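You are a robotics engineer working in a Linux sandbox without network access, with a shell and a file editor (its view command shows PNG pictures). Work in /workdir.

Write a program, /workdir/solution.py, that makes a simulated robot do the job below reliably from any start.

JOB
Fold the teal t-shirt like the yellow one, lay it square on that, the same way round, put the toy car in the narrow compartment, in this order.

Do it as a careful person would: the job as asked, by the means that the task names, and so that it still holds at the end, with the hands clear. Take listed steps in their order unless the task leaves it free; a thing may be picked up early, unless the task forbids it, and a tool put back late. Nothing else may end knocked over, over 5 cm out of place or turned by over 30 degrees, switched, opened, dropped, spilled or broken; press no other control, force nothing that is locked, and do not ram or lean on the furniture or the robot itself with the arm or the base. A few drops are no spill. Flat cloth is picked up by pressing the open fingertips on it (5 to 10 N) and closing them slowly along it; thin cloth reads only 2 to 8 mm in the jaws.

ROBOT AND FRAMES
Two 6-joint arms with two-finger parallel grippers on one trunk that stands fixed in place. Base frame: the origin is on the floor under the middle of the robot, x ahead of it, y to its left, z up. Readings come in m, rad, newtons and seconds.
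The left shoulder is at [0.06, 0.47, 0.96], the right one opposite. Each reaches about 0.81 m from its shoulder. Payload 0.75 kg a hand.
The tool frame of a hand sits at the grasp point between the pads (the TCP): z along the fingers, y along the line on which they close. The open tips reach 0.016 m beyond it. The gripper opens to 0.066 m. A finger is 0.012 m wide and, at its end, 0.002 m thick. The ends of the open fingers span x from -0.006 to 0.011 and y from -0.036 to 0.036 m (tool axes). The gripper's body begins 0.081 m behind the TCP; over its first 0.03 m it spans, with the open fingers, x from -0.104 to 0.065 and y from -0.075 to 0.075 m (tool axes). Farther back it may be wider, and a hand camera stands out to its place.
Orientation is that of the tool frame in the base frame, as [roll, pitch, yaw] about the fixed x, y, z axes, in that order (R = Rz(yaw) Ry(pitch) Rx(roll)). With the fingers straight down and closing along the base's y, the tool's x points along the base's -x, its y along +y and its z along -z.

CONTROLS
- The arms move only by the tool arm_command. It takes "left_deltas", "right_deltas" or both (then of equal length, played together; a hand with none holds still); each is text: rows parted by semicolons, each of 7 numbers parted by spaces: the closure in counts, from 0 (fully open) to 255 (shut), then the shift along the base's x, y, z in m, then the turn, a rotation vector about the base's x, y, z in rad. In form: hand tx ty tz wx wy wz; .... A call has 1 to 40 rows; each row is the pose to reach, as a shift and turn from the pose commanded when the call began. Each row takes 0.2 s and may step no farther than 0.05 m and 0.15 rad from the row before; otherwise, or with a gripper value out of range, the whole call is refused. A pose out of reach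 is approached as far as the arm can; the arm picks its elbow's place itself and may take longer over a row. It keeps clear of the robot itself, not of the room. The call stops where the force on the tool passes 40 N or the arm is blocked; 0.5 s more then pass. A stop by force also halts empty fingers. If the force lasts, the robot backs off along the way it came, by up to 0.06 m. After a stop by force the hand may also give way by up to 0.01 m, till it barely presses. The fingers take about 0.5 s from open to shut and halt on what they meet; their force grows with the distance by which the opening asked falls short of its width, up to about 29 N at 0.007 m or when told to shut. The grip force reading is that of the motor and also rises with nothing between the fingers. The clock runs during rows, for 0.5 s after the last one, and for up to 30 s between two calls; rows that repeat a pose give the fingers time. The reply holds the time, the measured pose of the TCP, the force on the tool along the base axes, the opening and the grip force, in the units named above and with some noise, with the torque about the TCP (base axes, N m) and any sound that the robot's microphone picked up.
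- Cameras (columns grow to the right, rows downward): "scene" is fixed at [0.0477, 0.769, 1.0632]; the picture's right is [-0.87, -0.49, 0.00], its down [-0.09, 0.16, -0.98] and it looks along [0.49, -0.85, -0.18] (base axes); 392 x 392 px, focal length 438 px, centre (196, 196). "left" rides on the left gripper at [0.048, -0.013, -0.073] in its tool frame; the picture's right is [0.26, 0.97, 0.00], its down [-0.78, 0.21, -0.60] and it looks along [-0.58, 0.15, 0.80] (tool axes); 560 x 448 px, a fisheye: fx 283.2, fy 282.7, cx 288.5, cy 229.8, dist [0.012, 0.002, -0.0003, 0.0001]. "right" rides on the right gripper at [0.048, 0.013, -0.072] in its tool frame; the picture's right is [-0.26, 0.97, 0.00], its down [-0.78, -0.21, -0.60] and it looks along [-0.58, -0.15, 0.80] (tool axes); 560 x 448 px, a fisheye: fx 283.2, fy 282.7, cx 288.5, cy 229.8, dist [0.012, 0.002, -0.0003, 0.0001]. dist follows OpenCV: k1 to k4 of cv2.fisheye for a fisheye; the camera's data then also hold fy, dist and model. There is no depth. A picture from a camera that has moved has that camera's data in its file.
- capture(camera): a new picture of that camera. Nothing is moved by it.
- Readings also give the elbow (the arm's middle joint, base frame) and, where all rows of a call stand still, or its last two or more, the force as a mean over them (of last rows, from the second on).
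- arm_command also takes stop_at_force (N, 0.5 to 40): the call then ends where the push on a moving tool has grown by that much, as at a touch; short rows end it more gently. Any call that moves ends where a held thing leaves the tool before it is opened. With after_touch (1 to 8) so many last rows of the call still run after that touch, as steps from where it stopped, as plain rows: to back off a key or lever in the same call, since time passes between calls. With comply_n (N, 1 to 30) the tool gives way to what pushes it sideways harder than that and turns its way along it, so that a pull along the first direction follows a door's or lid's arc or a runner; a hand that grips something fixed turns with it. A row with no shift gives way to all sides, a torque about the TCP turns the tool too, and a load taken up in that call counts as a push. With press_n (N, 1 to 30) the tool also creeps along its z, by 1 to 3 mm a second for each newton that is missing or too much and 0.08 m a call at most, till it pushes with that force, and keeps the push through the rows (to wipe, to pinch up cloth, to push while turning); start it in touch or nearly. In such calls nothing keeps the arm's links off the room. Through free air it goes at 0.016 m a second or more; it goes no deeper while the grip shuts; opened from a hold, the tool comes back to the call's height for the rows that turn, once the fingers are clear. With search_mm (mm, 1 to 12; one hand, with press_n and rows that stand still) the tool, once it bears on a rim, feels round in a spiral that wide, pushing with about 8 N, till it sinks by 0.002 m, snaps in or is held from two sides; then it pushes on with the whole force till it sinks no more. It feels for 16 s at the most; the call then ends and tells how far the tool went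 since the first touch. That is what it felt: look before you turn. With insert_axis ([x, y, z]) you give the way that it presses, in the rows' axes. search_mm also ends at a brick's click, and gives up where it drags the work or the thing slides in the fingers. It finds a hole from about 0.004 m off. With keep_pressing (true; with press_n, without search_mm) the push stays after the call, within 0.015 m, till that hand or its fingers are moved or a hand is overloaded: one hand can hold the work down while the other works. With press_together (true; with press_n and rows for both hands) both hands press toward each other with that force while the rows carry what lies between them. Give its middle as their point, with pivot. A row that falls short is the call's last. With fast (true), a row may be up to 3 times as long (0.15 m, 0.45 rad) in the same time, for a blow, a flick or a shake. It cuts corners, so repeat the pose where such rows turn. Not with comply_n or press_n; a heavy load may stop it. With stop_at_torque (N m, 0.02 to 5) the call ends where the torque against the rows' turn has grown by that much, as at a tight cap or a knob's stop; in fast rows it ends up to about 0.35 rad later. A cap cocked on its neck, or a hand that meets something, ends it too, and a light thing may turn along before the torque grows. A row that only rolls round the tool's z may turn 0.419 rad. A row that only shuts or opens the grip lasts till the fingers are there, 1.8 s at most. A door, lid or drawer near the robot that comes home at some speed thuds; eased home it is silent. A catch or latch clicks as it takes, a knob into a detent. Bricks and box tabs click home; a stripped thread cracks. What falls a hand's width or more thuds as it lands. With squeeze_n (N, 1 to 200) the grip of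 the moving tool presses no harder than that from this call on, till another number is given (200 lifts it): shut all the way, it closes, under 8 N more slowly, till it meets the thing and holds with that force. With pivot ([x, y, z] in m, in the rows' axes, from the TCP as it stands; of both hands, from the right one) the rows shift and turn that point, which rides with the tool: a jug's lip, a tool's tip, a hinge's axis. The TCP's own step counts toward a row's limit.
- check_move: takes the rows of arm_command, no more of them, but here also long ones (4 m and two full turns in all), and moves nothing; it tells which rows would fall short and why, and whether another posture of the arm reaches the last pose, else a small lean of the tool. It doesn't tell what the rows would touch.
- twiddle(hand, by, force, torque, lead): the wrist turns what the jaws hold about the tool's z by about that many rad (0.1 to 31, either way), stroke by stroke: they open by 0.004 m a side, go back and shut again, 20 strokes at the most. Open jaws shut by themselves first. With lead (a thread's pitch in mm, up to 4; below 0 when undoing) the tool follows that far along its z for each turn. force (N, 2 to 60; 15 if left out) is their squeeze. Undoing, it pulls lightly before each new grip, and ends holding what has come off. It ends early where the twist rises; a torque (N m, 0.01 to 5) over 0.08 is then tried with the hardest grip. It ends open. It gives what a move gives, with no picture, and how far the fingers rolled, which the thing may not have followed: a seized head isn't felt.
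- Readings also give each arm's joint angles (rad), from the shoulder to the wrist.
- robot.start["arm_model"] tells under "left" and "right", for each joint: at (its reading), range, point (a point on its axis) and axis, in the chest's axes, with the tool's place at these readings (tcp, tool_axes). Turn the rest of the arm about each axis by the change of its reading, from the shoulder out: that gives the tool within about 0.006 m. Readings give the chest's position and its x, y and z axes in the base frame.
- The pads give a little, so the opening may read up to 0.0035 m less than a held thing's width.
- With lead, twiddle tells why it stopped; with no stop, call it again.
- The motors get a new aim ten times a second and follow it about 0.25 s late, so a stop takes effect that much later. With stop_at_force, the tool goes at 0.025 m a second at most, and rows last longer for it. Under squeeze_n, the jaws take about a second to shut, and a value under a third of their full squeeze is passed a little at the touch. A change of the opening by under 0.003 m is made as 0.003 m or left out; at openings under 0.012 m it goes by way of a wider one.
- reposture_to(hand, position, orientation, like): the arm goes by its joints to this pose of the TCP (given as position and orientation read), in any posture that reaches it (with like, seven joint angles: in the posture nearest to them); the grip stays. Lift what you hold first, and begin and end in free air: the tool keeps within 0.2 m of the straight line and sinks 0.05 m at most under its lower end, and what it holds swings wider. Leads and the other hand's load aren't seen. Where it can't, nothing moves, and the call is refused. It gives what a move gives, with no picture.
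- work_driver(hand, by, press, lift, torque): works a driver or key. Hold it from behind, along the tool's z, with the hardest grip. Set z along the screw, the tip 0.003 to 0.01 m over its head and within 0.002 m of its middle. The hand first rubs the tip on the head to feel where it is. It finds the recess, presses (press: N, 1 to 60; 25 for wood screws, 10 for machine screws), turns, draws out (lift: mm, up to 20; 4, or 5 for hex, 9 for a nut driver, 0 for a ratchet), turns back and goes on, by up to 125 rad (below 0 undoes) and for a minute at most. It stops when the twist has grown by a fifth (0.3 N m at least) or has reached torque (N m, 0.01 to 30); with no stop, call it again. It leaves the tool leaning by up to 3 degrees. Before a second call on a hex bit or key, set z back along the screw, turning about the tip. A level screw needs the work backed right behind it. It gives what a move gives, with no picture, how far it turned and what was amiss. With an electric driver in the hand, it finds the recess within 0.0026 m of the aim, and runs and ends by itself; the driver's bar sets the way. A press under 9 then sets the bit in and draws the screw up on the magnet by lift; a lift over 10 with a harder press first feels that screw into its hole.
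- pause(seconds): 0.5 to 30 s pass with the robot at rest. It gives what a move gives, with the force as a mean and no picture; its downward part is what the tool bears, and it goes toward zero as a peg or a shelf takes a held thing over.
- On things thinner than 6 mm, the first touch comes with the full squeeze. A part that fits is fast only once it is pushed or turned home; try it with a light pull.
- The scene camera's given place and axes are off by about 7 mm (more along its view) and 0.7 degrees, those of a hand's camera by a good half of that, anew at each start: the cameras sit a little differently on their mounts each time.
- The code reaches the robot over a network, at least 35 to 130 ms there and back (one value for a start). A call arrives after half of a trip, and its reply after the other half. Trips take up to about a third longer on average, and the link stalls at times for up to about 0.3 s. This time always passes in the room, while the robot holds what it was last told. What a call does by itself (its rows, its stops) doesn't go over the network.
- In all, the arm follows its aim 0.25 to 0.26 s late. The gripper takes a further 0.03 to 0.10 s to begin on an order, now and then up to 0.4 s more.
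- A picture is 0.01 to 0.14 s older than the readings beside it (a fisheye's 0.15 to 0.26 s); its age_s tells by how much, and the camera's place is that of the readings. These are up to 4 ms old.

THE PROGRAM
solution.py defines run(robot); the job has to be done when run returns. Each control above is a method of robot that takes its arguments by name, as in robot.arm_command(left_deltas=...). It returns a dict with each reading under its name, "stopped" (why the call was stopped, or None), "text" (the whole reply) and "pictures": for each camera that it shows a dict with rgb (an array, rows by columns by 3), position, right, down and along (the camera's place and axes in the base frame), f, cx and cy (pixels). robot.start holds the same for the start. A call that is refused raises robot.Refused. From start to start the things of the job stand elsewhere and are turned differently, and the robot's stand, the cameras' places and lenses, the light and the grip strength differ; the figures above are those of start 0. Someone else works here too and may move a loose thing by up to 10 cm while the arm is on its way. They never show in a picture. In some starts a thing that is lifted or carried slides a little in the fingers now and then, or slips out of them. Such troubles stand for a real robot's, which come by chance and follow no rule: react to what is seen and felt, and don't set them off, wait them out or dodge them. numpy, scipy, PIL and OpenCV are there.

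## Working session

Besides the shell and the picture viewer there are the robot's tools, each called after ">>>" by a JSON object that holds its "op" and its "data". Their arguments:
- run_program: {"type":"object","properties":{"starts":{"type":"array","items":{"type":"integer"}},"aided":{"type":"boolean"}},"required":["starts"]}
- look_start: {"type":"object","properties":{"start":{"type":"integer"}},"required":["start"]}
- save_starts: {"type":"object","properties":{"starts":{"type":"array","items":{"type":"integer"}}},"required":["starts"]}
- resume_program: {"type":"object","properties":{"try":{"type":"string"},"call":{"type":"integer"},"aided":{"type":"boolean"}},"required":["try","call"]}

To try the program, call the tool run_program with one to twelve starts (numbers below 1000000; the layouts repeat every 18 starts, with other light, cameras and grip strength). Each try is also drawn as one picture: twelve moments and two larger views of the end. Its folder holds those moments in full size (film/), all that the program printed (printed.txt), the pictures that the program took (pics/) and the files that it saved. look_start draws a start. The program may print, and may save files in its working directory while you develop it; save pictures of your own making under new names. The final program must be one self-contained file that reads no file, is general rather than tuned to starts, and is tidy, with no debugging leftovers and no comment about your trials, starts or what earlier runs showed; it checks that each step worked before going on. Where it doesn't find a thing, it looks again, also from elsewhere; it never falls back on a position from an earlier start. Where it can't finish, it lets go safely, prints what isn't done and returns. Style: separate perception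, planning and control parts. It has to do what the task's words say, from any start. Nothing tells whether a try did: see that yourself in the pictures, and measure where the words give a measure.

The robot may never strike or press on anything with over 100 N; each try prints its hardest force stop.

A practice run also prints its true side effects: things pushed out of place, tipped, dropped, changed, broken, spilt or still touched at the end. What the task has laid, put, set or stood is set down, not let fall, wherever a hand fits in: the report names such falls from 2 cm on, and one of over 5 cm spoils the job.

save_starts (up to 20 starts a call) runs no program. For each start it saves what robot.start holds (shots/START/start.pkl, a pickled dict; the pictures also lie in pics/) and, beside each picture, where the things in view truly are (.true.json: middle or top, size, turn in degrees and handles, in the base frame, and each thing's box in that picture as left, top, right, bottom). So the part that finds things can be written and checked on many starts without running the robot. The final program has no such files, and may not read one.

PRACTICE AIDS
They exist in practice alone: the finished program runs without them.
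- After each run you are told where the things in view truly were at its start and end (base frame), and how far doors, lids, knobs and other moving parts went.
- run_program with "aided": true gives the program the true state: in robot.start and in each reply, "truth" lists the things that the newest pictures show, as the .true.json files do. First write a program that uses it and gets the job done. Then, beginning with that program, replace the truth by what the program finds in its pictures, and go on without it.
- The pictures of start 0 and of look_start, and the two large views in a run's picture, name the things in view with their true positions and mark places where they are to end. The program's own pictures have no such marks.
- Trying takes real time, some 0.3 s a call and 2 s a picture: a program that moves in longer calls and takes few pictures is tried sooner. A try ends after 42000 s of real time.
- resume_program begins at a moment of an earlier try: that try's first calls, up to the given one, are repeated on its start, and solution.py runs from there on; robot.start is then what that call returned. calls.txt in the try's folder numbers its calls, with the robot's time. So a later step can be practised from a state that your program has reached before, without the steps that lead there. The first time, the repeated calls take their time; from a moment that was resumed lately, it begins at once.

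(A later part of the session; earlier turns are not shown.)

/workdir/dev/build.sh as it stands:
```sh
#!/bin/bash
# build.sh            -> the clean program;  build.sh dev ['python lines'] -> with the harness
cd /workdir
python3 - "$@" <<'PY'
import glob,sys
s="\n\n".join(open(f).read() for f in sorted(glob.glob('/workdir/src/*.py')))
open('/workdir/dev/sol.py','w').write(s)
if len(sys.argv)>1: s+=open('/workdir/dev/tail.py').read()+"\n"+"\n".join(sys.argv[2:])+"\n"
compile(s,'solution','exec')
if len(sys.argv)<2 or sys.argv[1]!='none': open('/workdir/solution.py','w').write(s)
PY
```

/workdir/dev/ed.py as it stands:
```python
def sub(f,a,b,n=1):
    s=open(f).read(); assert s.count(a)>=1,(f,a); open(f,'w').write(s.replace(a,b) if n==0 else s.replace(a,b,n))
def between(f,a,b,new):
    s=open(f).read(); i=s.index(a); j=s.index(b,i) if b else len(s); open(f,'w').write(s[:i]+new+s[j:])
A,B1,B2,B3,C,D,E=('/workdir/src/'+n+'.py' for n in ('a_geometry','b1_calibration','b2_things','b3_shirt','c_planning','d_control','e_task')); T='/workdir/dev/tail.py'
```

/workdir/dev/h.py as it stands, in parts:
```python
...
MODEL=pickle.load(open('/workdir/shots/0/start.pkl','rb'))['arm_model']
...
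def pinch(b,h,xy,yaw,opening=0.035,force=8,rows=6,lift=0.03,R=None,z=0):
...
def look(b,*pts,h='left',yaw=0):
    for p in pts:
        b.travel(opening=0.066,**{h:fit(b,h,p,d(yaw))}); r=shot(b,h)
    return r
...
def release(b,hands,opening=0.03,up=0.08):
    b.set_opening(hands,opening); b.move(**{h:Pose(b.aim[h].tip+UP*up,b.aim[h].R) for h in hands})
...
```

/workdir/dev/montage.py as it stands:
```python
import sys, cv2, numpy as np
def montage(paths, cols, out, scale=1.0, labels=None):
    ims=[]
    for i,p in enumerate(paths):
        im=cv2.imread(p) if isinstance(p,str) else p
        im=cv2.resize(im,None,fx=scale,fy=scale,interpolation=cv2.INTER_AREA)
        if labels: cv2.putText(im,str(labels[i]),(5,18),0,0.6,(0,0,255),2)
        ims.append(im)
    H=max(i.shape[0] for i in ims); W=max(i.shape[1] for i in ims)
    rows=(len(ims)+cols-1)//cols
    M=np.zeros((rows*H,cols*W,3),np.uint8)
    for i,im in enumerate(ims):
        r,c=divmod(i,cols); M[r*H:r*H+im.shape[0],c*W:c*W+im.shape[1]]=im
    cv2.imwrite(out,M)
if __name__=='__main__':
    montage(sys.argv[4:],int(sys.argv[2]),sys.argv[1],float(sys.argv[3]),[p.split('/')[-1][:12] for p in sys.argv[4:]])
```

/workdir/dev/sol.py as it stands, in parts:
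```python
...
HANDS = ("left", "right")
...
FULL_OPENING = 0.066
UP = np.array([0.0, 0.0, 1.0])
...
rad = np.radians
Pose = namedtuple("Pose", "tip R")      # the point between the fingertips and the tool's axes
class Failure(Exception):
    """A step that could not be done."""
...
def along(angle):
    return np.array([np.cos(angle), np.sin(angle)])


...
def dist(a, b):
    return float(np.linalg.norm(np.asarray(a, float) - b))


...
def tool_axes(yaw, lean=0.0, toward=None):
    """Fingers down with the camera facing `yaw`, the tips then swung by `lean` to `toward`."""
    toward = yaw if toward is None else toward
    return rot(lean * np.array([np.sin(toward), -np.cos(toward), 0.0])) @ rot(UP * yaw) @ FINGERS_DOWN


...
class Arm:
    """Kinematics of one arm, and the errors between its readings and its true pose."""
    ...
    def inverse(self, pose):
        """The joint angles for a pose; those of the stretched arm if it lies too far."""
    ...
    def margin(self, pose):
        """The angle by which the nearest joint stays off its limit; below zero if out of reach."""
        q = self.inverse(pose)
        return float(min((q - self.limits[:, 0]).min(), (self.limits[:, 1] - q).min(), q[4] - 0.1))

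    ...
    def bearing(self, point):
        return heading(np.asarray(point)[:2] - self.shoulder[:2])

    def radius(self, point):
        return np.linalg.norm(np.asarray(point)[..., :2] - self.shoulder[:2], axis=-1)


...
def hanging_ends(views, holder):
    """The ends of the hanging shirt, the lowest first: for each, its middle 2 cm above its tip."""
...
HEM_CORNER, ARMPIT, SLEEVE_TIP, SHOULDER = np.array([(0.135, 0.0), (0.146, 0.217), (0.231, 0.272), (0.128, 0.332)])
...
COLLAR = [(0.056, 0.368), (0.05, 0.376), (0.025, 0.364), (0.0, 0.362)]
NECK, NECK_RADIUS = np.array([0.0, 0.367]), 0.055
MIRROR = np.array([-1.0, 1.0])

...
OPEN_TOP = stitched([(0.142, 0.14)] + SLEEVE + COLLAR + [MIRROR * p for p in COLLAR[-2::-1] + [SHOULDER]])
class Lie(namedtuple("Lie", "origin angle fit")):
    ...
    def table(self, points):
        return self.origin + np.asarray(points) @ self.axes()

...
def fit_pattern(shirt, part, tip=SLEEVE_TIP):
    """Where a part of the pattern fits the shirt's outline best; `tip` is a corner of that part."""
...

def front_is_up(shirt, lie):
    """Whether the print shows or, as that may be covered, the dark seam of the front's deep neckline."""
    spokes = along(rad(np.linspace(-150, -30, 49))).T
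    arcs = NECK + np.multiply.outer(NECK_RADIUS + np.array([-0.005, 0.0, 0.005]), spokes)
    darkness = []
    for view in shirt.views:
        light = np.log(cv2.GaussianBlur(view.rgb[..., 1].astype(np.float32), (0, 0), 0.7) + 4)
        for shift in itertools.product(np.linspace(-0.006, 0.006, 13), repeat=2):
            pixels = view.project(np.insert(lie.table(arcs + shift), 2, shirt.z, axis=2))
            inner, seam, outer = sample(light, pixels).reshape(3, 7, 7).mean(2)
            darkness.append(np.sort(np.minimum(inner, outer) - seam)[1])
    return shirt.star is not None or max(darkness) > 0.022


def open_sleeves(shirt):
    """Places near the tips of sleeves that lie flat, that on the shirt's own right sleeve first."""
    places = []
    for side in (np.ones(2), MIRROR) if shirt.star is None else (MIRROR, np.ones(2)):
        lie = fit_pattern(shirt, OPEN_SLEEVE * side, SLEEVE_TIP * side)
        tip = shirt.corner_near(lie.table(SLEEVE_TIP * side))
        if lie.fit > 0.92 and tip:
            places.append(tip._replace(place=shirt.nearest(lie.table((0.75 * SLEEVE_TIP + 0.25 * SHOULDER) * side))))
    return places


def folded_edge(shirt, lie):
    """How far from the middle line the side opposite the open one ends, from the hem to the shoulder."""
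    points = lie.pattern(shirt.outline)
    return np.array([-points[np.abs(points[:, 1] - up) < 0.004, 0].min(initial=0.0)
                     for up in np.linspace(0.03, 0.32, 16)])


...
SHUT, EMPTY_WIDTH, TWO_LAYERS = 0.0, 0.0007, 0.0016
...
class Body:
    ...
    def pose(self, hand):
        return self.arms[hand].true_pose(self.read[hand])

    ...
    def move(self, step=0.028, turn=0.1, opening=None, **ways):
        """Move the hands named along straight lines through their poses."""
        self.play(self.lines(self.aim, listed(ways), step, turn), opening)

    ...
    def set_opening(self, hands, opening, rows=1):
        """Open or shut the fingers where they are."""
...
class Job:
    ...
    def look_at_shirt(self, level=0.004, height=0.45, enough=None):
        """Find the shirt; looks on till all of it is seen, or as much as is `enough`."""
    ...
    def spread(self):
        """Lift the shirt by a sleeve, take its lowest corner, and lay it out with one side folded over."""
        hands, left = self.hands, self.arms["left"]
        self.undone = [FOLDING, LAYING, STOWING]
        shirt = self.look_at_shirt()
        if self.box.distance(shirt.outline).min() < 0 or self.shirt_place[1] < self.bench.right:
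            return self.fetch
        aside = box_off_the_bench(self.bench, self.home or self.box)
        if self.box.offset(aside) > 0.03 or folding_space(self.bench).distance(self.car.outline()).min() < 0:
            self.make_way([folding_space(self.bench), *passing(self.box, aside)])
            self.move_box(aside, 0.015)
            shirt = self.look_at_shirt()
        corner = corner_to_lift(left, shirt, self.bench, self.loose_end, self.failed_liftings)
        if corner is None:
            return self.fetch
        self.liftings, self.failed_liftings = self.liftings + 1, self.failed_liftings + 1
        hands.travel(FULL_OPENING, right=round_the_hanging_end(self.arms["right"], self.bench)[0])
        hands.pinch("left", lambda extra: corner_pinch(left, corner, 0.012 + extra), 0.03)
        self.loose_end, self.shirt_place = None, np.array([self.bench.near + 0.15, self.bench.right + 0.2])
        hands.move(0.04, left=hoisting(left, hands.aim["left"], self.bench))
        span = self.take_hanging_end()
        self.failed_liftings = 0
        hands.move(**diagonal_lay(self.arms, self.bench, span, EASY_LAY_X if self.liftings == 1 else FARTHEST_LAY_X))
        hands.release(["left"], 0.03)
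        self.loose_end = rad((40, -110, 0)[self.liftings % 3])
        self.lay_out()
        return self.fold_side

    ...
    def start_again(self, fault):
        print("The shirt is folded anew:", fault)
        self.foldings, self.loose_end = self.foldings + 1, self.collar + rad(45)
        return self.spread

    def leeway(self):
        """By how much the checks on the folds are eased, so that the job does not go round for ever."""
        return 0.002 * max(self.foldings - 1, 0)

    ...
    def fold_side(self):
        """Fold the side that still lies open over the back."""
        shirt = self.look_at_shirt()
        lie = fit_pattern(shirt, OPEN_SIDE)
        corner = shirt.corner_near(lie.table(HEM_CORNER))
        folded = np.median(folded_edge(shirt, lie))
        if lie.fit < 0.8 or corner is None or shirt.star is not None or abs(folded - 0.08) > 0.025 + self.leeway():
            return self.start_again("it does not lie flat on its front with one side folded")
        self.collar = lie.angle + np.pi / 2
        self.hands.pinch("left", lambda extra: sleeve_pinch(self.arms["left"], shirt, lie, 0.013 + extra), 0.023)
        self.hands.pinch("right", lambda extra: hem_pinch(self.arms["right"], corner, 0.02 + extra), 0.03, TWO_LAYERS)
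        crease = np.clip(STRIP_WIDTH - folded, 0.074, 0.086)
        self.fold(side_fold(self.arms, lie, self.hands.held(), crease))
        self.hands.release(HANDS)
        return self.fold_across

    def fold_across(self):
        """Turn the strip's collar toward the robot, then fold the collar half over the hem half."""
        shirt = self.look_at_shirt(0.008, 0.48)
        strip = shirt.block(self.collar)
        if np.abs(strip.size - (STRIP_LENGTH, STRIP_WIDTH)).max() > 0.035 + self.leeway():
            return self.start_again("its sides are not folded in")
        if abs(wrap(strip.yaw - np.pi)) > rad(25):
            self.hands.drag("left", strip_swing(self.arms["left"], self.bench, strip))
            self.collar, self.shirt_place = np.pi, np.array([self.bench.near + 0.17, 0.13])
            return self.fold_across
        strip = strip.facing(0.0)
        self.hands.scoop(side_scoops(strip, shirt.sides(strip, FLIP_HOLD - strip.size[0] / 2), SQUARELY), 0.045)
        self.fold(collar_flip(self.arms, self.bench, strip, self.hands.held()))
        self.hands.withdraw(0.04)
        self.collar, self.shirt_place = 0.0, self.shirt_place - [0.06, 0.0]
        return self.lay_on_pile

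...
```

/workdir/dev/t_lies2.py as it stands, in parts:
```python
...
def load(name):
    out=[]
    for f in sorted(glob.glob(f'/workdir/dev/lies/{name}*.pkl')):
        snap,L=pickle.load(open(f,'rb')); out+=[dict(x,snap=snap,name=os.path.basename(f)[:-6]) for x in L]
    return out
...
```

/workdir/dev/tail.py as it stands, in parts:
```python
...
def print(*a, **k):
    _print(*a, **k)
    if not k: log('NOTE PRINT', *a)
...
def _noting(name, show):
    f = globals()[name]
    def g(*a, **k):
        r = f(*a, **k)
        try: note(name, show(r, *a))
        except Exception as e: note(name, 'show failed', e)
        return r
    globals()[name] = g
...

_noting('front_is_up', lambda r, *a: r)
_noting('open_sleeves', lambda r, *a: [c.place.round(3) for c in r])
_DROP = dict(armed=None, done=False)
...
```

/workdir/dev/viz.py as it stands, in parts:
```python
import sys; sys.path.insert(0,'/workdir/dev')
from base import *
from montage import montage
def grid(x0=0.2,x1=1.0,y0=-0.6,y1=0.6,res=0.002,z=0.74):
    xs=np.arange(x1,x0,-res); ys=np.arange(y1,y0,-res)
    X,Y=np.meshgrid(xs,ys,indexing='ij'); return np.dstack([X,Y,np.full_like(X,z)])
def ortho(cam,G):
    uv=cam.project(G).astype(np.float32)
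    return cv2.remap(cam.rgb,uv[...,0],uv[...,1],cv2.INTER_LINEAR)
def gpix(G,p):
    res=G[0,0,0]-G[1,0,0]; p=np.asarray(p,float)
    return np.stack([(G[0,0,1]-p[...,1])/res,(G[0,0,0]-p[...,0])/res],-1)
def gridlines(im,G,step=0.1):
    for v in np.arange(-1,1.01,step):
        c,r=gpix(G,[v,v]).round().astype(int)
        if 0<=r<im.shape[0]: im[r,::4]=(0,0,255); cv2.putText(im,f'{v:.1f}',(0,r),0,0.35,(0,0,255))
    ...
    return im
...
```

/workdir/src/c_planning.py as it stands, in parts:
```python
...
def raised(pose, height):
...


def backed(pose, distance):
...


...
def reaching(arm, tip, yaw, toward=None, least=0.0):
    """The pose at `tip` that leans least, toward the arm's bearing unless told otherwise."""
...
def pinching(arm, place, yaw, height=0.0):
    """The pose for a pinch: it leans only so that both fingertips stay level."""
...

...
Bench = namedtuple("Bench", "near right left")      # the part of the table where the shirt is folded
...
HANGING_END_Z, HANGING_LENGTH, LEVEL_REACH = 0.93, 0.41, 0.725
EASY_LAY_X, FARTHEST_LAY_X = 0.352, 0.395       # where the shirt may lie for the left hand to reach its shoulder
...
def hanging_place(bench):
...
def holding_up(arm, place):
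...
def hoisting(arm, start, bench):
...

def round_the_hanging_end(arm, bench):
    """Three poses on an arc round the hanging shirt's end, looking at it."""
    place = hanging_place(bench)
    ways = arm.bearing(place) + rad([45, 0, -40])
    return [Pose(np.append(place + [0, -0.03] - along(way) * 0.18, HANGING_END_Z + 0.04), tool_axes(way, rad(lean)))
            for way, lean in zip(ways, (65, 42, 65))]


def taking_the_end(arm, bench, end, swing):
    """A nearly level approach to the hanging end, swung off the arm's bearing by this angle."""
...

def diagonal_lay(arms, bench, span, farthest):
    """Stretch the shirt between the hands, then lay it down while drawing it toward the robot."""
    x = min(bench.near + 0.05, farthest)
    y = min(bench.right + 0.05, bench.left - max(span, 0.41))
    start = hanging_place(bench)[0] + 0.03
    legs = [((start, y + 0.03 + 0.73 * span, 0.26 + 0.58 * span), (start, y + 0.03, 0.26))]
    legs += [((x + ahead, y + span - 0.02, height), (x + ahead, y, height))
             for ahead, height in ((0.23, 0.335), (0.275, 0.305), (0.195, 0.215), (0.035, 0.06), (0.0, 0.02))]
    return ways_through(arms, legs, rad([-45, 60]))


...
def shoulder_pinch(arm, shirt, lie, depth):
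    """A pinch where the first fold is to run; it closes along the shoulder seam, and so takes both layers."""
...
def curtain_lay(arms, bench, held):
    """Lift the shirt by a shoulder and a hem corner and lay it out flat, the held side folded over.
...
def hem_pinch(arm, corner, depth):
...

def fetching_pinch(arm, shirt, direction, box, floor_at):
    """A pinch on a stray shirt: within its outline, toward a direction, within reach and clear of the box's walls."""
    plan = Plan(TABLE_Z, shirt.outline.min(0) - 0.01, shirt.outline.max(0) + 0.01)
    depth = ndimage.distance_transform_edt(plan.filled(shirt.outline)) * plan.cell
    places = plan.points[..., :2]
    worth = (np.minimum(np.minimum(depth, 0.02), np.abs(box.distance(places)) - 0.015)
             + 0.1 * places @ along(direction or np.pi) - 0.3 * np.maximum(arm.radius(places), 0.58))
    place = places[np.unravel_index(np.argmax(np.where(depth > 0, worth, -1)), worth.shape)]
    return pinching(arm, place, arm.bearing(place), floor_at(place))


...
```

```bash
cd /workdir/runs; for s in 73 76 81 83 85; do echo "== $s"; grep -B9 -A6 "right hand lost" 056_start$s/log.txt | grep -v "  shot" | tail -15 | sed -e 's/NOTE //' -e 's/eR=\[[^]]*\]//' -e 's/  */ /g'| cut -c1-140 ; done
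```

```text
== 73
 #369 t=635.5 (4059s) move right tip=[0.2991 0.0422 0.9672] e=[-0.7 -1.2 -2.8] w=0.066 m=0.27 F=[-0.4, -14.6, 0.4]
hanging_ends ([[0.491, 0.144, 0.917], [0.425, 0.12, 0.933]], array([0.474, 0.119, 1.337]))
 #372 t=638.4 (4074s) move left tip=[0.4484 0.0817 1.3371] e=[ 0.8 -0.1 -2.9] w=0.0028 m=0.18 F=[-3.1, 4.8, -4.5]
 #374 t=642.1 (4093s) move right tip=[0.4738 0.1053 0.9046] e=[ 1.2 -3.9 -7.8] w=0.0549 m=0.27 F=[-7.9, -17.8, 4.8]
 #375 t=643.5 (4101s) _logged_set right tip=[0.4748 0.1072 0.9045] e=[ 2.1 -2. -7.7] w=0.0028 m=0.27 F=[-7.0, -18.7, 4.6]
SHUT {'right': (0.0028, [0.475, 0.107, 0.904])}
 #376 t=651.5 (4154s) move left tip=[0.3855 0.4034 0.7612] e=[ 1.9 -0.7 1.2] w=0.0028 m=0.17 F=[5.0, 0.2, 4.9]
 #376 t=651.5 (4154s) move right tip=[ 0.3828 -0.0019 0.7589] e=[-0.8 -1.9 -1.1] w=0.0 m=0.17 F=[14.2, 19.6, -4.5]
PRINT Trouble in spread: the right hand lost its hold
 #377 t=652.4 (4163s) _logged_set right tip=[ 0.3802 -0.0013 0.7578] e=[-3.5 -1.3 -2.2] w=0.04 m=0.21 F=[-4.9, -8.2, -4.7]
 #378 t=653.8 (4176s) move right tip=[ 0.3795 -0.0019 0.8522] e=[-4.1 -1.9 -7.8] w=0.04 m=0.25 F=[-1.2, -0.6, -7.3]
 #379 t=654.6 (4184s) move left tip=[0.385 0.4035 0.7607] e=[ 1.4 -0.6 0.7] w=0.0028 m=0.51 F=[4.0, -0.4, 4.4]
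 #380 t=655.8 (4192s) _logged_set left tip=[0.3843 0.4026 0.7602] e=[ 0.7 -1.5 0.2] w=0.04 m=0.51 F=[4.6, 0.4, 2.6]
 #381 t=657.4 (4198s) move left tip=[0.3848 0.4033 0.898 ] e=[ 1.2 -0.8 -2. ] w=0.04 m=0.60 F=[-2.2, -0.8, -8.0]
STEP spread after call 383 t=660.7 real=4200
== 76
 #267 t=491.0 (3128s) move right tip=[0.302 0.0459 0.9662] e=[-0.8 1.7 -3.8] w=0.066 m=0.27 F=[-0.6, -13.1, 1.2]
hanging_ends ([[0.507, 0.165, 0.915], [0.421, 0.125, 0.931]], array([0.475, 0.119, 1.335]))
 #270 t=494.6 (3150s) move left tip=[0.4351 0.0605 1.3357] e=[ 0.7 -0.8 -4.3] w=0.0025 m=0.24 F=[-13.2, 15.4, -22.7]
 #272 t=498.5 (3178s) move right tip=[0.4746 0.1037 0.9057] e=[ 0.7 -4.5 -5.5] w=0.055 m=0.27 F=[-8.5, -16.9, 3.7]
 #273 t=499.7 (3187s) _logged_set right tip=[0.4759 0.1059 0.9051] e=[ 2. -2.3 -5.9] w=0.0083 m=0.26 F=[-8.1, -17.8, 4.0]
SHUT {'right': (0.0083, [0.476, 0.106, 0.905])}
 #274 t=507.9 (3259s) move left tip=[0.3865 0.4034 0.7609] e=[-0.4 -3.2 0.9] w=0.0025 m=0.16 F=[4.7, 0.6, 4.5]
 #274 t=507.9 (3259s) move right tip=[ 0.3851 -0.0009 0.7534] e=[-1.8 -0.9 -6.6] w=0.0 m=0.18 F=[14.5, 22.2, -5.8]
PRINT Trouble in spread: the right hand lost its hold
 #275 t=509.0 (3274s) _logged_set right tip=[ 0.3841 -0.0013 0.7527] e=[-2.8 -1.3 -7.3] w=0.04 m=0.20 F=[14.2, 19.8, -5.7]
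 #276 t=510.4 (3294s) move right tip=[0.3852 0.0013 0.8534] e=[-1.7 1.3 -6.6] w=0.04 m=0.24 F=[0.9, 1.9, -7.3]
 #277 t=511.3 (3305s) move left tip=[0.3858 0.4036 0.7602] e=[-1.1 -3. 0.2] w=0.0025 m=0.52 F=[5.4, -0.7, 4.9]
 #278 t=512.5 (3318s) _logged_set left tip=[0.3848 0.4039 0.7588] e=[-2.1 -2.7 -1.2] w=0.0406 m=0.51 F=[1.9, -1.3, 2.6]
 #279 t=514.1 (3333s) move left tip=[0.3859 0.4055 0.894 ] e=[-1. -1. -6.] w=0.0406 m=0.60 F=[-2.4, 0.0, -8.3]
STEP spread after call 281 t=517.7 real=3338
== 81
 #171 t=294.4 (1717s) move right tip=[0.2534 0.0323 0.9669] e=[-1.7 -1.5 -3.1] w=0.0655 m=0.25 F=[0.0, -14.4, 0.6]
hanging_ends ([[0.451, 0.159, 0.934]], array([0.43 , 0.118, 1.334]))
 #174 t=297.1 (1738s) move left tip=[0.4119 0.0877 1.3374] e=[ 0.5 -0.5 -2.6] w=0.0039 m=0.36 F=[-11.7, 13.5, -22.8]
 #176 t=301.0 (1771s) move right tip=[0.4399 0.1291 0.9236] e=[ 0.4 -2.3 -9.3] w=0.0546 m=0.30 F=[-8.0, -22.1, 3.3]
 #177 t=302.2 (1783s) _logged_set right tip=[0.4406 0.131 0.9247] e=[ 1.1 -0.4 -7.9] w=0.0052 m=0.30 F=[-6.1, -14.5, 2.7]
SHUT {'right': (0.0052, [0.441, 0.131, 0.925])}
 #178 t=310.3 (1889s) move left tip=[0.3381 0.3843 0.7609] e=[ 1.9 -1.2 0.9] w=0.0036 m=0.18 F=[4.0, -0.9, 4.7]
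 #178 t=310.3 (1889s) move right tip=[ 0.3336 -0.0016 0.7564] e=[-2.6 -1.6 -3.6] w=0.0 m=0.20 F=[11.9, 19.3, -4.4]
PRINT Trouble in spread: the right hand lost its hold
 #179 t=311.3 (1899s) _logged_set right tip=[ 0.3328 -0.0014 0.7547] e=[-3.4 -1.4 -5.3] w=0.04 m=0.32 F=[12.7, 20.3, -6.1]
 #180 t=312.7 (1908s) move right tip=[0.3329 0.0008 0.8551] e=[-3.2 0.8 -4.9] w=0.04 m=0.36 F=[-2.8, -5.2, -8.3]
 #181 t=313.5 (1912s) move left tip=[0.337 0.3846 0.7598] e=[ 0.8 -0.9 -0.2] w=0.0036 m=0.43 F=[2.4, 0.2, 5.1]
 #182 t=314.7 (1926s) _logged_set left tip=[0.337 0.3846 0.7597] e=[ 0.8 -0.9 -0.3] w=0.0398 m=0.43 F=[3.6, -0.8, 3.2]
 #183 t=316.3 (1934s) move left tip=[0.3348 0.3829 0.8943] e=[-1.3 -2.6 -5.7] w=0.0398 m=0.54 F=[-0.8, 2.3, -9.2]
STEP spread after call 185 t=319.7 real=1936
== 83
 #293 t=509.5 (2690s) move right tip=[0.3444 0.052 0.9651] e=[-1.3 -0.7 -4.9] w=0.0661 m=0.30 F=[-1.3, -16.2, 0.4]
hanging_ends ([[0.574, 0.124, 0.898], [0.469, 0.081, 0.906]], array([0.524, 0.118, 1.334]))
 #296 t=512.9 (2714s) move left tip=[0.4727 0.0571 1.336 ] e=[ 1. -0.9 -4. ] w=0.0038 m=0.20 F=[-12.2, 13.3, -17.8]
 #298 t=516.6 (2743s) move right tip=[0.5281 0.063 0.8877] e=[-1.8 -0.9 -7.3] w=0.0551 m=0.26 F=[-9.9, -17.4, 4.5]
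 #299 t=518.3 (2761s) _logged_set right tip=[0.5295 0.0637 0.8882] e=[-0.4 -0.2 -6.5] w=0.0042 m=0.26 F=[-8.9, -14.6, 3.1]
SHUT {'right': (0.0042, [0.53, 0.064, 0.888])}
 #300 t=526.3 (2854s) move left tip=[0.3951 0.4035 0.758 ] e=[ 0.1 -0. -2. ] w=0.0038 m=0.18 F=[2.8, 0.2, 4.5]
 #300 t=526.3 (2854s) move right tip=[ 0.3928 -0.0185 0.7534] e=[-2.2 -0.1 -6.6] w=0.0 m=0.15 F=[16.2, 21.3, -7.0]
PRINT Trouble in spread: the right hand lost its hold
 #301 t=527.3 (2860s) _logged_set right tip=[ 0.3917 -0.019 0.7533] e=[-3.3 -0.6 -6.7] w=0.0399 m=0.25 F=[-0.3, -2.6, -5.4]
 #302 t=528.6 (2870s) move right tip=[ 0.3911 -0.0169 0.8544] e=[-3.9 1.5 -5.6] w=0.0399 m=0.29 F=[-1.0, -3.4, -7.8]
 #303 t=529.4 (2879s) move left tip=[0.4103 0.4042 0.7566] e=[-1.5 0.7 -3.4] w=0.0038 m=0.56 F=[-11.6, 0.8, 2.4]
 #304 t=530.4 (2895s) _logged_set left tip=[0.4122 0.4041 0.758 ] e=[ 0.4 0.6 -2. ] w=0.0395 m=0.56 F=[-7.1, 0.1, 2.3]
 #305 t=532.0 (2911s) move left tip=[0.4111 0.404 0.8943] e=[-0.8 0.5 -5.7] w=0.0395 m=0.65 F=[-1.4, 0.5, -8.2]
STEP spread after call 307 t=535.3 real=2913
== 85
 #273 t=473.6 (2314s) move right tip=[0.2965 0.0432 0.9669] e=[-1.6 0.1 -3.1] w=0.0655 m=0.27 F=[-1.2, -14.1, 0.5]
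hanging_ends ([[0.515, 0.171, 0.908]], array([0.474, 0.118, 1.336]))
 #276 t=477.3 (2352s) move left tip=[0.4276 0.0497 1.3377] e=[ 0.7 -2. -2.3] w=0.0022 m=0.24 F=[-10.7, 12.7, -17.5]
 #278 t=481.1 (2384s) move right tip=[0.4763 0.102 0.9002] e=[-0.1 -2.1 -5.5] w=0.0546 m=0.27 F=[-8.4, -17.8, 4.4]
 #279 t=482.5 (2397s) _logged_set right tip=[0.477 0.1044 0.8994] e=[ 0.5 0.2 -6. ] w=0.0012 m=0.27 F=[-4.0, -6.7, 3.5]
SHUT {'right': (0.0012, [0.477, 0.104, 0.899])}
 #280 t=490.6 (2471s) move left tip=[0.3834 0.4162 0.7606] e=[ 1.5 -0. 0.6] w=0.0022 m=0.20 F=[2.4, 0.8, 4.6]
 #280 t=490.6 (2471s) move right tip=[0.3814 0.0006 0.7573] e=[-0.5 0.6 -2.7] w=0.0001 m=0.20 F=[13.4, 19.8, -3.6]
PRINT Trouble in spread: the right hand lost its hold
 #281 t=491.6 (2478s) _logged_set right tip=[ 0.3794 -0.0013 0.7531] e=[-2.5 -1.3 -6.9] w=0.04 m=0.22 F=[16.1, 22.1, -5.4]
 #282 t=493.0 (2488s) move right tip=[ 0.3802 -0.0002 0.8524] e=[-1.7 -0.2 -7.6] w=0.04 m=0.25 F=[-1.0, -1.2, -7.0]
 #283 t=493.8 (2493s) move left tip=[0.3826 0.4163 0.7598] e=[ 0.7 0.1 -0.2] w=0.0022 m=0.50 F=[1.8, 0.8, 4.0]
 #284 t=494.9 (2503s) _logged_set left tip=[0.382 0.4162 0.7588] e=[ 0.1 -0. -1.2] w=0.0404 m=0.50 F=[3.4, 1.1, 1.0]
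 #285 t=496.5 (2512s) move left tip=[0.3822 0.4155 0.8958] e=[ 0.3 -0.7 -4.2] w=0.0404 m=0.59 F=[0.0, 0.7, -7.6]
STEP spread after call 287 t=499.9 real=2514
```

```bash
cd /workdir/dev; python3 - <<'E'
from t_lies2 import *
L=load('056_')
for i,x in enumerate(L):
    if not x['hang'] or not x['ends']: continue
    r=[(w,p) for h,(w,p) in x['shut'] if h=='right' and p[2]>0.85]
    Hs=[np.array(h) for h in x['hang'] if np.array(h)[:,2].max()>1.2]
    if not r or len(Hs)<2: continue
    H=Hs[1]; E=np.array(x['ends'][0])
    if H[:,2].argmax() not in (2,3): continue
    bench=Bench(*x['snap']['job']['bench'][2]); o=np.append(hanging_place(bench),0.9)
    f=lambda v:' '.join(f'{a:.0f}' for a in (v-o)*100)
    k=np.linalg.norm(E-[o[0],o[1],1.336],axis=1).argmax(); lo=np.argsort(H[:,2])[:2]
    print(i,f'w={r[0][0]*1000:.1f}','ends',[('*' if j==k else '')+f(e-[0,0,0.016]) for j,e in enumerate(E)],'true',{'hs'[int(j>1)]:f(H[j]) for j in lo})
E
```

```text
2 w=1.9 ends ['*-8 2 11'] true {'s': '-9 3 10', 'h': '0 1 17'}
4 w=0.0 ends ['*5 11 -2', '5 -2 -1', '-6 4 2', '-4 -3 2'] true {'h': '7 -3 -1', 's': '-6 3 2'}
6 w=2.3 ends ['*-1 4 10', '2 -6 13'] true {'s': '0 4 10', 'h': '2 -7 13'}
7 w=3.0 ends ['*-3 -2 -0', '-5 7 2'] true {'s': '-2 -0 -0', 'h': '-3 9 1'}
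10 w=1.1 ends ['*-5 -5 1', '2 1 1'] true {'h': '-6 -6 0', 's': '3 2 1'}
11 w=1.9 ends ['*-2 6 1', '-1 1 2'] true {'s': '-1 6 1', 'h': '0 1 1'}
12 w=1.9 ends ['1 0 2', '*1 -6 2'] true {'h': '-0 -7 2', 's': '-1 1 3'}
14 w=0.0 ends ['*3 7 -1', '-6 1 2'] true {'h': '3 5 -1', 's': '-7 2 2'}
21 w=2.8 ends ['*2 2 0', '-5 -0 2'] true {'h': '1 -0 0', 's': '-5 -1 2'}
22 w=0.0 ends ['*3 7 2', '3 -5 3'] true {'h': '2 -6 3', 's': '-2 6 4'}
23 w=2.4 ends ['*0 -7 2', '-0 -0 2'] true {'h': '0 -7 2', 's': '-1 0 3'}
24 w=2.0 ends ['2 4 2', '*2 -7 2'] true {'h': '2 -8 2', 's': '2 2 3'}
25 w=2.1 ends ['*3 -6 1', '4 -0 2'] true {'h': '3 -7 1', 's': '0 -2 3'}
26 w=2.2 ends ['*-5 -2 1', '3 5 2'] true {'s': '-6 -3 2', 'h': '1 8 2'}
28 w=6.2 ends ['*3 3 -1', '-5 0 1'] true {'h': '3 1 -1', 's': '-5 -2 2'}
31 w=8.3 ends ['*3 4 -0', '-6 0 2'] true {'h': '3 1 -1', 's': '-6 1 2'}
32 w=2.2 ends ['*5 1 7'] true {'h': '6 1 6', 's': '2 -2 9'}
34 w=0.0 ends ['*0 -3 1', '-3 -4 2'] true {'h': '1 -6 2', 's': '-3 -1 2'}
35 w=2.3 ends ['*2 -7 1', '2 0 1'] true {'h': '2 -8 1', 's': '-1 -1 3'}
37 w=1.5 ends ['*-5 8 1', '-1 -7 1'] true {'h': '-1 -8 1', 's': '-4 7 2'}
39 w=0.0 ends ['*5 4 2', '-8 -2 3'] true {'h': '5 4 2', 's': '-9 -5 4'}
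41 w=0.0 ends ['*6 11 -5', '5 -2 -1', '-7 3 -0'] true {'h': '4 -6 -1', 's': '-6 2 -0'}
42 w=1.1 ends ['*4 1 1', '4 -6 2'] true {'h': '3 -0 1', 's': '2 -8 3'}
43 w=2.0 ends ['*-0 -5 0', '-0 -0 1'] true {'h': '-0 -7 0', 's': '-0 -1 2'}
45 w=1.3 ends ['*-6 -0 -1', '2 5 1'] true {'h': '-6 -2 -1', 's': '2 2 2'}
46 w=1.3 ends ['*-2 -1 -1'] true {'h': '-3 -2 -1', 's': '-3 6 2'}
47 w=0.0 ends ['-1 -2 -2', '*-1 7 -1'] true {'h': '-0 -4 -2', 's': '2 7 -0'}
49 w=2.3 ends ['*-3 -4 -2', '-4 6 -1'] true {'h': '-1 -6 -2', 's': '-1 5 -0'}
50 w=0.0 ends ['*-1 8 -3', '-0 -1 -3'] true {'h': '-0 -2 -3', 's': '-1 5 -1'}
51 w=1.7 ends ['*-3 0 2', '-1 -4 5'] true {'s': '-2 0 3', 'h': '0 -5 4'}
53 w=2.5 ends ['*0 -6 2', '0 -0 2'] true {'h': '1 -7 1', 's': '-1 -0 3'}
54 w=2.3 ends ['*2 -4 5', '0 4 8'] true {'s': '-2 7 4', 'h': '3 -5 8'}
56 w=2.5 ends ['*3 -5 2'] true {'h': '3 -5 2', 's': '-7 5 5'}
58 w=1.6 ends ['*0 -1 4', '8 1 6'] true {'s': '1 -1 4', 'h': '9 2 6'}
60 w=1.4 ends ['*-7 -2 1', '5 3 5'] true {'h': '-8 -2 -0', 's': '4 4 6'}
61 w=0.0 ends ['*1 -3 1'] true {'h': '2 -5 0', 's': '-3 5 3'}
62 w=1.9 ends ['*2 -7 0', '2 -1 1'] true {'h': '1 -8 0', 's': '-1 -1 2'}
65 w=0.0 ends ['-6 2 2', '*4 8 2'] true {'s': '-5 0 2', 'h': '5 -1 3'}
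66 w=2.6 ends ['*7 -3 14'] true {'s': '6 -4 14', 'h': '-0 -4 17'}
68 w=2.2 ends ['*-4 1 1'] true {'s': '-6 1 1', 'h': '-4 -2 19'}
69 w=0.0 ends ['*4 4 -2', '-7 -2 0'] true {'h': '5 4 -2', 's': '-8 -1 1'}
70 w=2.3 ends ['1 -1 -0', '*1 -7 0'] true {'h': '1 -7 0', 's': '-2 -1 2'}
72 w=2.3 ends ['*1 -8 0', '1 -2 1'] true {'h': '1 -8 1', 's': '-1 -2 2'}
73 w=1.5 ends ['*2 -2 3'] true {'h': '1 -2 3', 's': '1 -5 8'}
75 w=4.2 ends ['*5 0 -2', '-5 -4 -1'] true {'h': '5 1 -2', 's': '-7 -6 0'}
76 w=2.4 ends ['*2 -8 2', '2 -1 2'] true {'h': '2 -9 1', 's': '0 -2 3'}
78 w=0.0 ends ['*5 5 -1', '-6 -0 1'] true {'h': '7 0 -1', 's': '-4 -1 1'}
79 w=0.3 ends ['*3 8 0', '3 -5 2'] true {'h': '0 7 -0', 's': '3 -6 2'}
82 w=2.2 ends ['*-3 -7 2', '-2 2 6'] true {'h': '-1 -8 2', 's': '-0 2 6'}
84 w=2.4 ends ['2 -2 0', '*2 -8 0'] true {'h': '2 -8 0', 's': '0 -2 2'}
89 w=1.8 ends ['*-1 -2 -2'] true {'h': '-1 -2 -2', 's': '3 3 1'}
90 w=1.8 ends ['*-1 -4 -0'] true {'h': '-1 -5 -0', 's': '3 3 2'}
91 w=0.3 ends ['-3 -5 8', '4 -1 8', '*4 -8 9'] true {'h': '-2 -8 8', 's': '4 -1 9'}
```

```bash
cd /workdir/runs; grep -H "left the tool" */log.txt | cut -c1-230 | tail; grep -H "lost its hold" 04*/log.txt 05[0-5]*/log.txt | cut -c1-120; ls -d 0[45]* | sed 's/_start.*//' | uniq -c | tr '\n' ' '; du -sh /workdir/runs; df -h /workdir | tail -1
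```

```text
009_start0/log.txt:  t=85.4 (44s) left p=[0.4811 0.3781 0.7773] e=[11.1  8.1  2.3] eR=[0.9 1.5 0.7] w=0.0 gf=22.6 F=[ 3.6 -0.7  1. ] stopped in row 22 (left hand): the held thing left the tool; the commanded pose is now the measur
009_start0/log.txt:  t=85.4 (44s) right p=[ 0.4916 -0.0509  0.7936] e=[ 21.6 -10.9  18.6] eR=[ 1.9 -3.7 -1. ] w=0.0019 gf=12.7 F=[-14.1 -13.8   0. ] stopped in row 22 (left hand): the held thing left the tool; the commanded pose i
047_start3/log.txt:NOTE STOP 174.3 stopped in row 5 (right hand): the held thing left the tool; the commanded pose is now the measured one
048_start3/log.txt:NOTE STOP 69.2 stopped in row 5 (right hand): the held thing left the tool; the commanded pose is now the measured one
048_start3/log.txt:NOTE STOP 87.8 stopped in row 5 (right hand): the held thing left the tool; the commanded pose is now the measured one
052_start21/log.txt:NOTE STOP 290.3 stopped in row 3 (right hand): the held thing left the tool; the commanded pose is now the measured one
052_start28/log.txt:NOTE STOP 190.5 stopped in row 4 (left hand): the held thing left the tool; the commanded pose is now the measured one
055_start58/log.txt:NOTE STOP 119.2 stopped in row 26 (left hand): the held thing left the tool; the commanded pose is now the measured one
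055_start58/log.txt:NOTE STOP 3837.5 stopped in row 8 (left hand): the held thing left the tool; the commanded pose is now the measured one
055_start65/log.txt:NOTE STOP 256.3 stopped in row 4 (right hand): the held thing left the tool; the commanded pose is now the measured one
047_start3/log.txt:NOTE PRINT Trouble in fold_side: the right hand lost its hold
048_start3/log.txt:NOTE PRINT Trouble in make_way: the right hand lost its hold
048_start3/log.txt:NOTE PRINT Trouble in make_way: the right hand lost its hold
055_start58/log.txt:NOTE PRINT Trouble in spread: the left hand lost its hold
055_start58/log.txt:NOTE PRINT Trouble in spread: the left hand lost its hold
055_start65/log.txt:NOTE PRINT Trouble in lay_on_pile: the right hand lost its hold
      1 040       1 041       1 042       1 043       1 044       1 045       1 046       2 047       2 048       2 049       2 050       4 051       8 052      12 053       1 054      12 055      12 056 3.8G	/workdir/runs
/dev/vda        252G  5.6G   76G   7% /
```

```bash
cd /workdir/dev; python3 - <<'E'
from h import *
B=pickle.load(open('benches.pkl','rb'))
print({k:np.round(B[k][0],3).tolist() for k in sorted(B)})
arms={h:Arm(MODEL[h],np.array([0,0,0.96])) for h in HANDS}
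L,R=arms['left'],arms['right']
print(np.round(L.limits,2).tolist())
for y in (0.28,0.32,0.36,0.39,0.42,0.45):
    print(y,[ (round(L.margin(p),2), round(np.degrees(np.arccos(-p.R[2,2])))) for p in (reaching(L,(x,y,z),rad(-45)) for x,z in ((0.52,1.075),(0.58,1.075),(0.625,1.075),(0.58,1.1),(0.67,1.045)))])
place=np.array([0.45,0.1])
for sw in (-35,35,40,45): 
    bench=Bench(0.31,-0.07,0.4)
    print('   ',sw,[round(min(map(R.margin,taking_the_end(R,bench,np.append(R.shoulder[:2]+r*along(R.bearing(place)+b),z),rad(sw)))),2) for b in (-0.1,0,0.1) for r in (0.62,0.70,0.725) for z in (0.89,0.95,1.03)])
E
grep -B8 -m1 "does not reach" /workdir/runs/056_start73/log.txt | cut -c1-150
```

```text
{0: 36, 1: 37, 2: 56, 3: 39, 4: 58, 5: 41, 6: 60, 7: 61, 8: 44, 9: 63, 10: 64, 11: 65, 12: 48, 13: 67, 14: 68, 15: 69, 16: 70, 17: 71}
[[-3.05, 3.05], [-1.82, 1.22], [0.3, 3.11], [-3.05, 3.05], [-1.83, 2.2], [-3.05, 3.05]]
0.28 [(0.21, 0), (0.24, 14), (0.25, 24), (0.24, 18), (0.25, 30)]
0.32 [(0.29, 0), (0.16, 10), (0.29, 22), (0.15, 14), (0.29, 28)]
0.36 [(0.33, 0), (0.19, 8), (0.3, 20), (0.18, 12), (0.28, 26)]
0.39 [(0.35, 0), (0.28, 8), (0.24, 18), (0.27, 12), (0.22, 24)]
0.42 [(0.36, 0), (0.21, 6), (0.29, 18), (0.19, 10), (0.27, 24)]
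0.45 [(0.37, 0), (0.24, 6), (0.18, 16), (0.22, 10), (0.3, 24)]
    -35 [0.5, 0.63, 0.63, 0.29, 0.4, 0.51, 0.2, 0.3, 0.4, 0.47, 0.59, 0.73, 0.24, 0.35, 0.45, 0.14, 0.24, 0.32, 0.43, 0.55, 0.68, 0.18, 0.28, 0.37, 0.05, 0.15, 0.21]
    35 [0.43, 0.55, 0.68, 0.18, 0.28, 0.37, 0.05, 0.15, 0.21, 0.47, 0.59, 0.73, 0.24, 0.35, 0.45, 0.14, 0.24, 0.32, 0.5, 0.63, 0.63, 0.29, 0.4, 0.51, 0.2, 0.3, 0.4]
    40 [0.39, 0.5, 0.63, 0.11, 0.21, 0.28, -0.08, 0.01, -0.1, 0.43, 0.56, 0.68, 0.18, 0.29, 0.38, 0.06, 0.16, 0.23, 0.47, 0.6, 0.73, 0.25, 0.35, 0.46, 0.15, 0.25, 0.33]
    45 [0.34, 0.45, 0.57, 0.03, 0.1, 0.08, -0.1, -0.1, -0.1, 0.39, 0.51, 0.63, 0.12, 0.22, 0.3, -0.05, 0.04, -0.1, 0.44, 0.56, 0.69, 0.19, 0.3, 0.39, 0.08, 0.18, 0.24]
NOTE hanging_ends ([[0.486, 0.125, 0.934], [0.485, 0.061, 0.934]], array([0.476, 0.118, 1.338]))
  #52 t=81.3 (345s) move right tip=[0.4919 0.0628 0.9221] e=[-0.2 -0.8 -7.1] eR=[-0.3  0.3  0. ] w=0.0549 m=0.42 F=[-8.6, -14.4, 1.9]
  #53 t=83.0 (369s) _logged_set right tip=[0.4929 0.0635 0.9233] e=[ 0.8 -0.1 -5.7] eR=[-0.4  0.4  0. ] w=0.0019 m=0.41 F=[-5.7, -9.8, 3.8]
NOTE SHUT {'right': (0.0019, [0.493, 0.064, 0.923])}
  #54 t=87.3 (426s) move left tip=[0.5844 0.3913 1.0739] e=[ 2.4  0.2 -1.1] eR=[0.2 0.2 0.2] w=0.0031 m=0.17 F=[-17.1, 3.0, -8.2]
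  #54 t=87.3 (426s) move right tip=[ 0.5798 -0.0003  1.0643] e=[ -2.2  -0.3 -10.7] eR=[-0.6  0.9 -0.2] w=0.0019 m=0.16 F=[-17.0, -15.0, -7.8]
  #55 t=88.3 (437s) _logged_set left tip=[0.5855 0.3925 1.0694] e=[ 3.5  1.4 -5.6] eR=[0.2 0.5 0.3] w=0.0301 m=0.25 F=[15.4, -2.8, 10.5]
NOTE DROP diagonal_lay ['left'] 2
NOTE PRINT Trouble in spread: the left arm does not reach [0.58 0.39 1.1 ]
```

```bash
cd /workdir/dev; rm -rf src056; cp -r ../src src056; python3 - <<'E'
from ed import *
# perception
between(B3,'def front_is_up','def open_sleeves','')
sub(B3,'NECK, NECK_RADIUS = np.array([0.0, 0.367]), 0.055\n','')
sub(B3,'(0.75 * SLEEVE_TIP + 0.25 * SHOULDER)','(0.55 * SLEEVE_TIP + 0.45 * SHOULDER)')
sub(B3,'"""Places near the tips of sleeves that lie flat,','"""Places on the upper edges of sleeves that lie flat,')
# planning
between(C,'def round_the_hanging_end','def diagonal_lay','''def round_the_hanging_end(arm, place):
    """Three poses on an arc round the hanging shirt's end, looking at it."""
    ways = arm.bearing(place) + rad([45, 0, -40])
    return [Pose(np.append(place + [0, -0.03] - along(way) * 0.18, HANGING_END_Z + 0.04), tool_axes(way, rad(lean)))
            for way, lean in zip(ways, (65, 42, 65))]


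def end_to_take(ends):
    """The lowest end; far ones seem lower than they are."""
    return min(ends, key=lambda end: end[2] + 0.2 * end[1])


def free_approach(arm, place, end, ends, attempt):
    """By how much the hand's way to the end is swung off the arm's bearing, so as to pass the other ends."""
    def room(swing):
        passed = end[:2] - 0.07 * along(arm.bearing(place) + swing)
        return min(0.06, *(dist(other[:2], passed) for other in ends))

    return max(rad([35, -35] if attempt % 3 == 2 else [-35, 35]), key=room)


def taking_the_end(arm, end, direction, depth):
    """A nearly level approach to the hanging end."""
    poses = [Pose(end, tool_axes(direction, rad(lean))) for lean in (78, 70, 62, 54)]
    return max(([backed(pose, distance) for distance in (0.06, 0.02, -depth)] for pose in poses),
               key=lambda way: min(0.05, *map(arm.margin, way)))


''')
# task
sub(E,'round_the_hanging_end(self.arms["right"], self.bench)[0]','round_the_hanging_end(self.arms["right"], hanging_place(self.bench))[0]')
between(E,'        self.loose_end, self.shirt_place = None, np.array([self.bench.near + 0.15','    def fetch','''        self.loose_end = self.heap = None
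        hands.move(0.04, left=hoisting(left, hands.aim["left"], self.bench))
        span = self.take_hanging_end()
        hands.move(**diagonal_lay(self.arms, self.bench, span, EASY_LAY_X if self.liftings == 1 else FARTHEST_LAY_X))
        hands.release(["left"], 0.03)
        self.failed_liftings, self.loose_end = 0, rad((40, -110, 0)[self.liftings % 3])
        self.shirt_place = np.array([self.bench.near + 0.15, self.bench.right + 0.2])
        shirt = self.look_at_shirt(enough=lambda shirt: shirt.star is not None or len(shirt.views) > 1)
        lie = fit_pattern(shirt, OPEN_TOP)
        if lie.fit < 0.8 or dist(lie.table(HEM_CORNER), hands.pose("right").tip[:2]) > 0.09:
            raise Failure("the shirt has not come to lie open")
        return self.turn_over(shirt, lie)

    def take_hanging_end(self):
        """Take the hanging shirt's lowest end with the right hand; gives the length between the hands."""
        hands, arm, place, misses = self.hands, self.arms["right"], hanging_place(self.bench), 0
        for _ in range(5):
            arc = round_the_hanging_end(arm, place)
            views = hands.look("right", wait=1.0)
            hands.move(0.04, 0.13, right=arc[1:])
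            holder = hands.pose("left").tip
            ends = hanging_ends(views + hands.look("right"), holder)
            if not ends or dist(ends[0], holder) < 0.7 * HANGING_LENGTH:
                raise Failure("the shirt does not fall open")
            end = end_to_take(ends) + (0.008 * misses - 0.003) * UP
            if arm.radius(end) > LEVEL_REACH:
                place = place + (LEVEL_REACH - 0.025 - arm.radius(end)) * along(arm.bearing(end))
                hands.move(0.04, 0.13, right=round_the_hanging_end(arm, place)[1::-1])
                hands.move(0.01, left=holding_up(self.arms["left"], place))
                continue
            swing = free_approach(arm, place, end, ends, misses)
            way_there, way_back = (arc[1::-1], arc[:1]) if swing > 0 else ([], arc[::-1])
            approach = taking_the_end(arm, end, arm.bearing(place) + swing, 0.008 + 0.006 * misses)
            hands.move(0.03, opening=0.055, right=way_there + approach)
            hands.set_opening(["right"], SHUT, 2)
            if hands.holding["right"]:
                return dist(holder, end)
            hands.move(0.04, 0.13, FULL_OPENING, right=approach[:1] + way_back)
        raise Failure("the shirt's hanging end was not caught")

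    def turn_over(self, shirt, lie):
        """Take the shoulder above the hem corner that the right hand holds, and lay the shirt on its other face."""
        hands = self.hands
        hands.pinch("left", lambda extra: shoulder_pinch(self.arms["left"], shirt, lie, 0.012 + extra), 0.026)
        held = hands.held()
        if not 0.27 < dist(held["left"].tip, held["right"].tip) < 0.36:
            raise Failure("the hands do not hold the ends of one side")
        ways, turning = curtain_lay(self.arms, self.bench, held)
        self.heap = None
        hands.move(0.033, **ways)
        hands.move(0.02, right=turning)
        hands.release(HANDS)
        self.collar, self.shirt_place = np.pi / 2, np.array([self.bench.near + 0.15, self.bench.right + 0.18])
        return self.fold_side

''')
sub(E,'''        folded = np.median(folded_edge(shirt, lie))
        if lie.fit < 0.8 or corner is None or shirt.star is not None or abs(folded - 0.08) > 0.025 + self.leeway():
            return self.start_again("it does not lie flat on its front with one side folded")
''','''        if lie.fit < 0.8 or corner is None:
            return self.start_again("it does not lie flat")
        if shirt.star is not None:
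            self.take_hem(corner)
            return self.turn_over(shirt, lie)
        folded = np.median(folded_edge(shirt, lie))
        if abs(folded - 0.08) > 0.025 + self.leeway():
            return self.start_again("its first fold is out of place")
''')
sub(E,'''        self.hands.pinch("right", lambda extra: hem_pinch(self.arms["right"], corner, 0.02 + extra), 0.03, TWO_LAYERS)
''','''        self.take_hem(corner)
''')
sub(E,'''    def fold_across(self):''','''    def take_hem(self, corner):
        self.hands.pinch("right", lambda extra: hem_pinch(self.arms["right"], corner, 0.02 + extra), 0.03, TWO_LAYERS)

    def fold_across(self):''')
sub(T,"_noting('front_is_up', lambda r, *a: r)\n","_noting('free_approach', lambda r, *a: round(np.degrees(r)))\n")
E
./build.sh none; cat > t_m.py <<'E'
from h import *
B=pickle.load(open('benches.pkl','rb'))
arms={h:Arm(MODEL[h],np.array([0,0,0.96])) for h in HANDS}
L,R=arms['left'],arms['right']
def pathm(arm,poses):
    P=[between(a,b,t) for a,b in zip(poses,poses[1:]) for t in np.linspace(0,1,12)]
    Q=np.array([arm.inverse(p) for p in P]); return round(min(map(arm.margin,P)),2), round(np.abs(np.diff(Q,axis=0)).max(),2)
for near,left in ((0.236,0.47),(0.28,0.32),(0.334,0.47),(0.384,0.42)):
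    bench=Bench(near,min(-0.05,left-0.39),left); p0=hanging_place(bench)
    for shift in (0,0.05,0.1,0.14):
        place=p0-shift*along(R.bearing(p0)); arc=round_the_hanging_end(R,place); out=[]
        for sw in (-35,35):
            ms=[]
            for dx,dy in ((0,-0.07),(-0.07,0),(0.06,0),(0.04,-0.05),(0.04,0.04),(-0.04,0.05),(-0.06,-0.06)):
              for z in (0.89,0.97):
                end=np.append(place+[dx,dy],z)
                if R.radius(end)>LEVEL_REACH: continue
                ms.append(pathm(R,[arc[0 if sw>0 else 2]]+taking_the_end(R,end,R.bearing(place)+rad(sw),0.02)))
            out.append((min(m[0] for m in ms),max(m[1] for m in ms)))
        print(near,shift,'L',round(L.margin(holding_up(L,place)),2),'arc',pathm(R,arc),'x',round(min(p.tip[0] for p in arc),2),out)
    x=max(near+0.04,0.29)
    print('  shoulder',[round(L.margin(raised(pinching(L,np.array([x+dx,0.27]),rad(yaw)),-0.008)),2) for dx in (0.16,0.19) for yaw in (55,63,72)])
E
python3 t_m.py
```

```text
0.236 0 L 0.48 arc (0.24, np.float64(0.38)) x 0.25 [(0.07, np.float64(0.07)), (0.05, np.float64(0.09))]
0.236 0.05 L 0.38 arc (0.23, np.float64(0.44)) x 0.22 [(0.23, np.float64(0.07)), (0.21, np.float64(0.09))]
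0.236 0.1 L 0.22 arc (0.23, np.float64(0.48)) x 0.2 [(0.38, np.float64(0.07)), (0.37, np.float64(0.09))]
0.236 0.14 L 0.16 arc (0.25, np.float64(0.49)) x 0.18 [(0.33, np.float64(0.08)), (0.31, np.float64(0.1))]
  shoulder [0.57, 0.57, 0.57, 0.51, 0.51, 0.51]
0.28 0 L 0.38 arc (0.23, np.float64(0.4)) x 0.25 [(0.16, np.float64(0.06)), (0.12, np.float64(0.09))]
0.28 0.05 L 0.25 arc (0.22, np.float64(0.45)) x 0.22 [(0.28, np.float64(0.07)), (0.27, np.float64(0.09))]
0.28 0.1 L 0.19 arc (0.24, np.float64(0.48)) x 0.2 [(0.37, np.float64(0.07)), (0.35, np.float64(0.1))]
0.28 0.14 L 0.27 arc (0.27, np.float64(0.49)) x 0.17 [(0.3, np.float64(0.08)), (0.28, np.float64(0.1))]
  shoulder [0.51, 0.51, 0.51, 0.44, 0.44, 0.44]
0.334 0 L 0.26 arc (0.27, np.float64(0.35)) x 0.3 [(0.22, np.float64(0.06)), (0.12, np.float64(0.08))]
0.334 0.05 L 0.18 arc (0.23, np.float64(0.41)) x 0.27 [(0.18, np.float64(0.06)), (0.13, np.float64(0.09))]
0.334 0.1 L 0.19 arc (0.22, np.float64(0.46)) x 0.24 [(0.29, np.float64(0.07)), (0.28, np.float64(0.09))]
0.334 0.14 L 0.19 arc (0.23, np.float64(0.48)) x 0.22 [(0.38, np.float64(0.07)), (0.37, np.float64(0.1))]
  shoulder [0.37, 0.37, 0.37, 0.28, 0.28, 0.28]
0.384 0 L 0.22 arc (0.3, np.float64(0.31)) x 0.35 [(0.11, np.float64(0.06)), (0.18, np.float64(0.08))]
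0.384 0.05 L 0.21 arc (0.25, np.float64(0.37)) x 0.32 [(0.06, np.float64(0.06)), (0.18, np.float64(0.09))]
0.384 0.1 L 0.28 arc (0.22, np.float64(0.43)) x 0.29 [(0.18, np.float64(0.07)), (0.17, np.float64(0.09))]
0.384 0.14 L 0.18 arc (0.22, np.float64(0.47)) x 0.26 [(0.32, np.float64(0.07)), (0.31, np.float64(0.09))]
  shoulder [0.21, 0.21, 0.21, 0.12, 0.08, 0.06]
```

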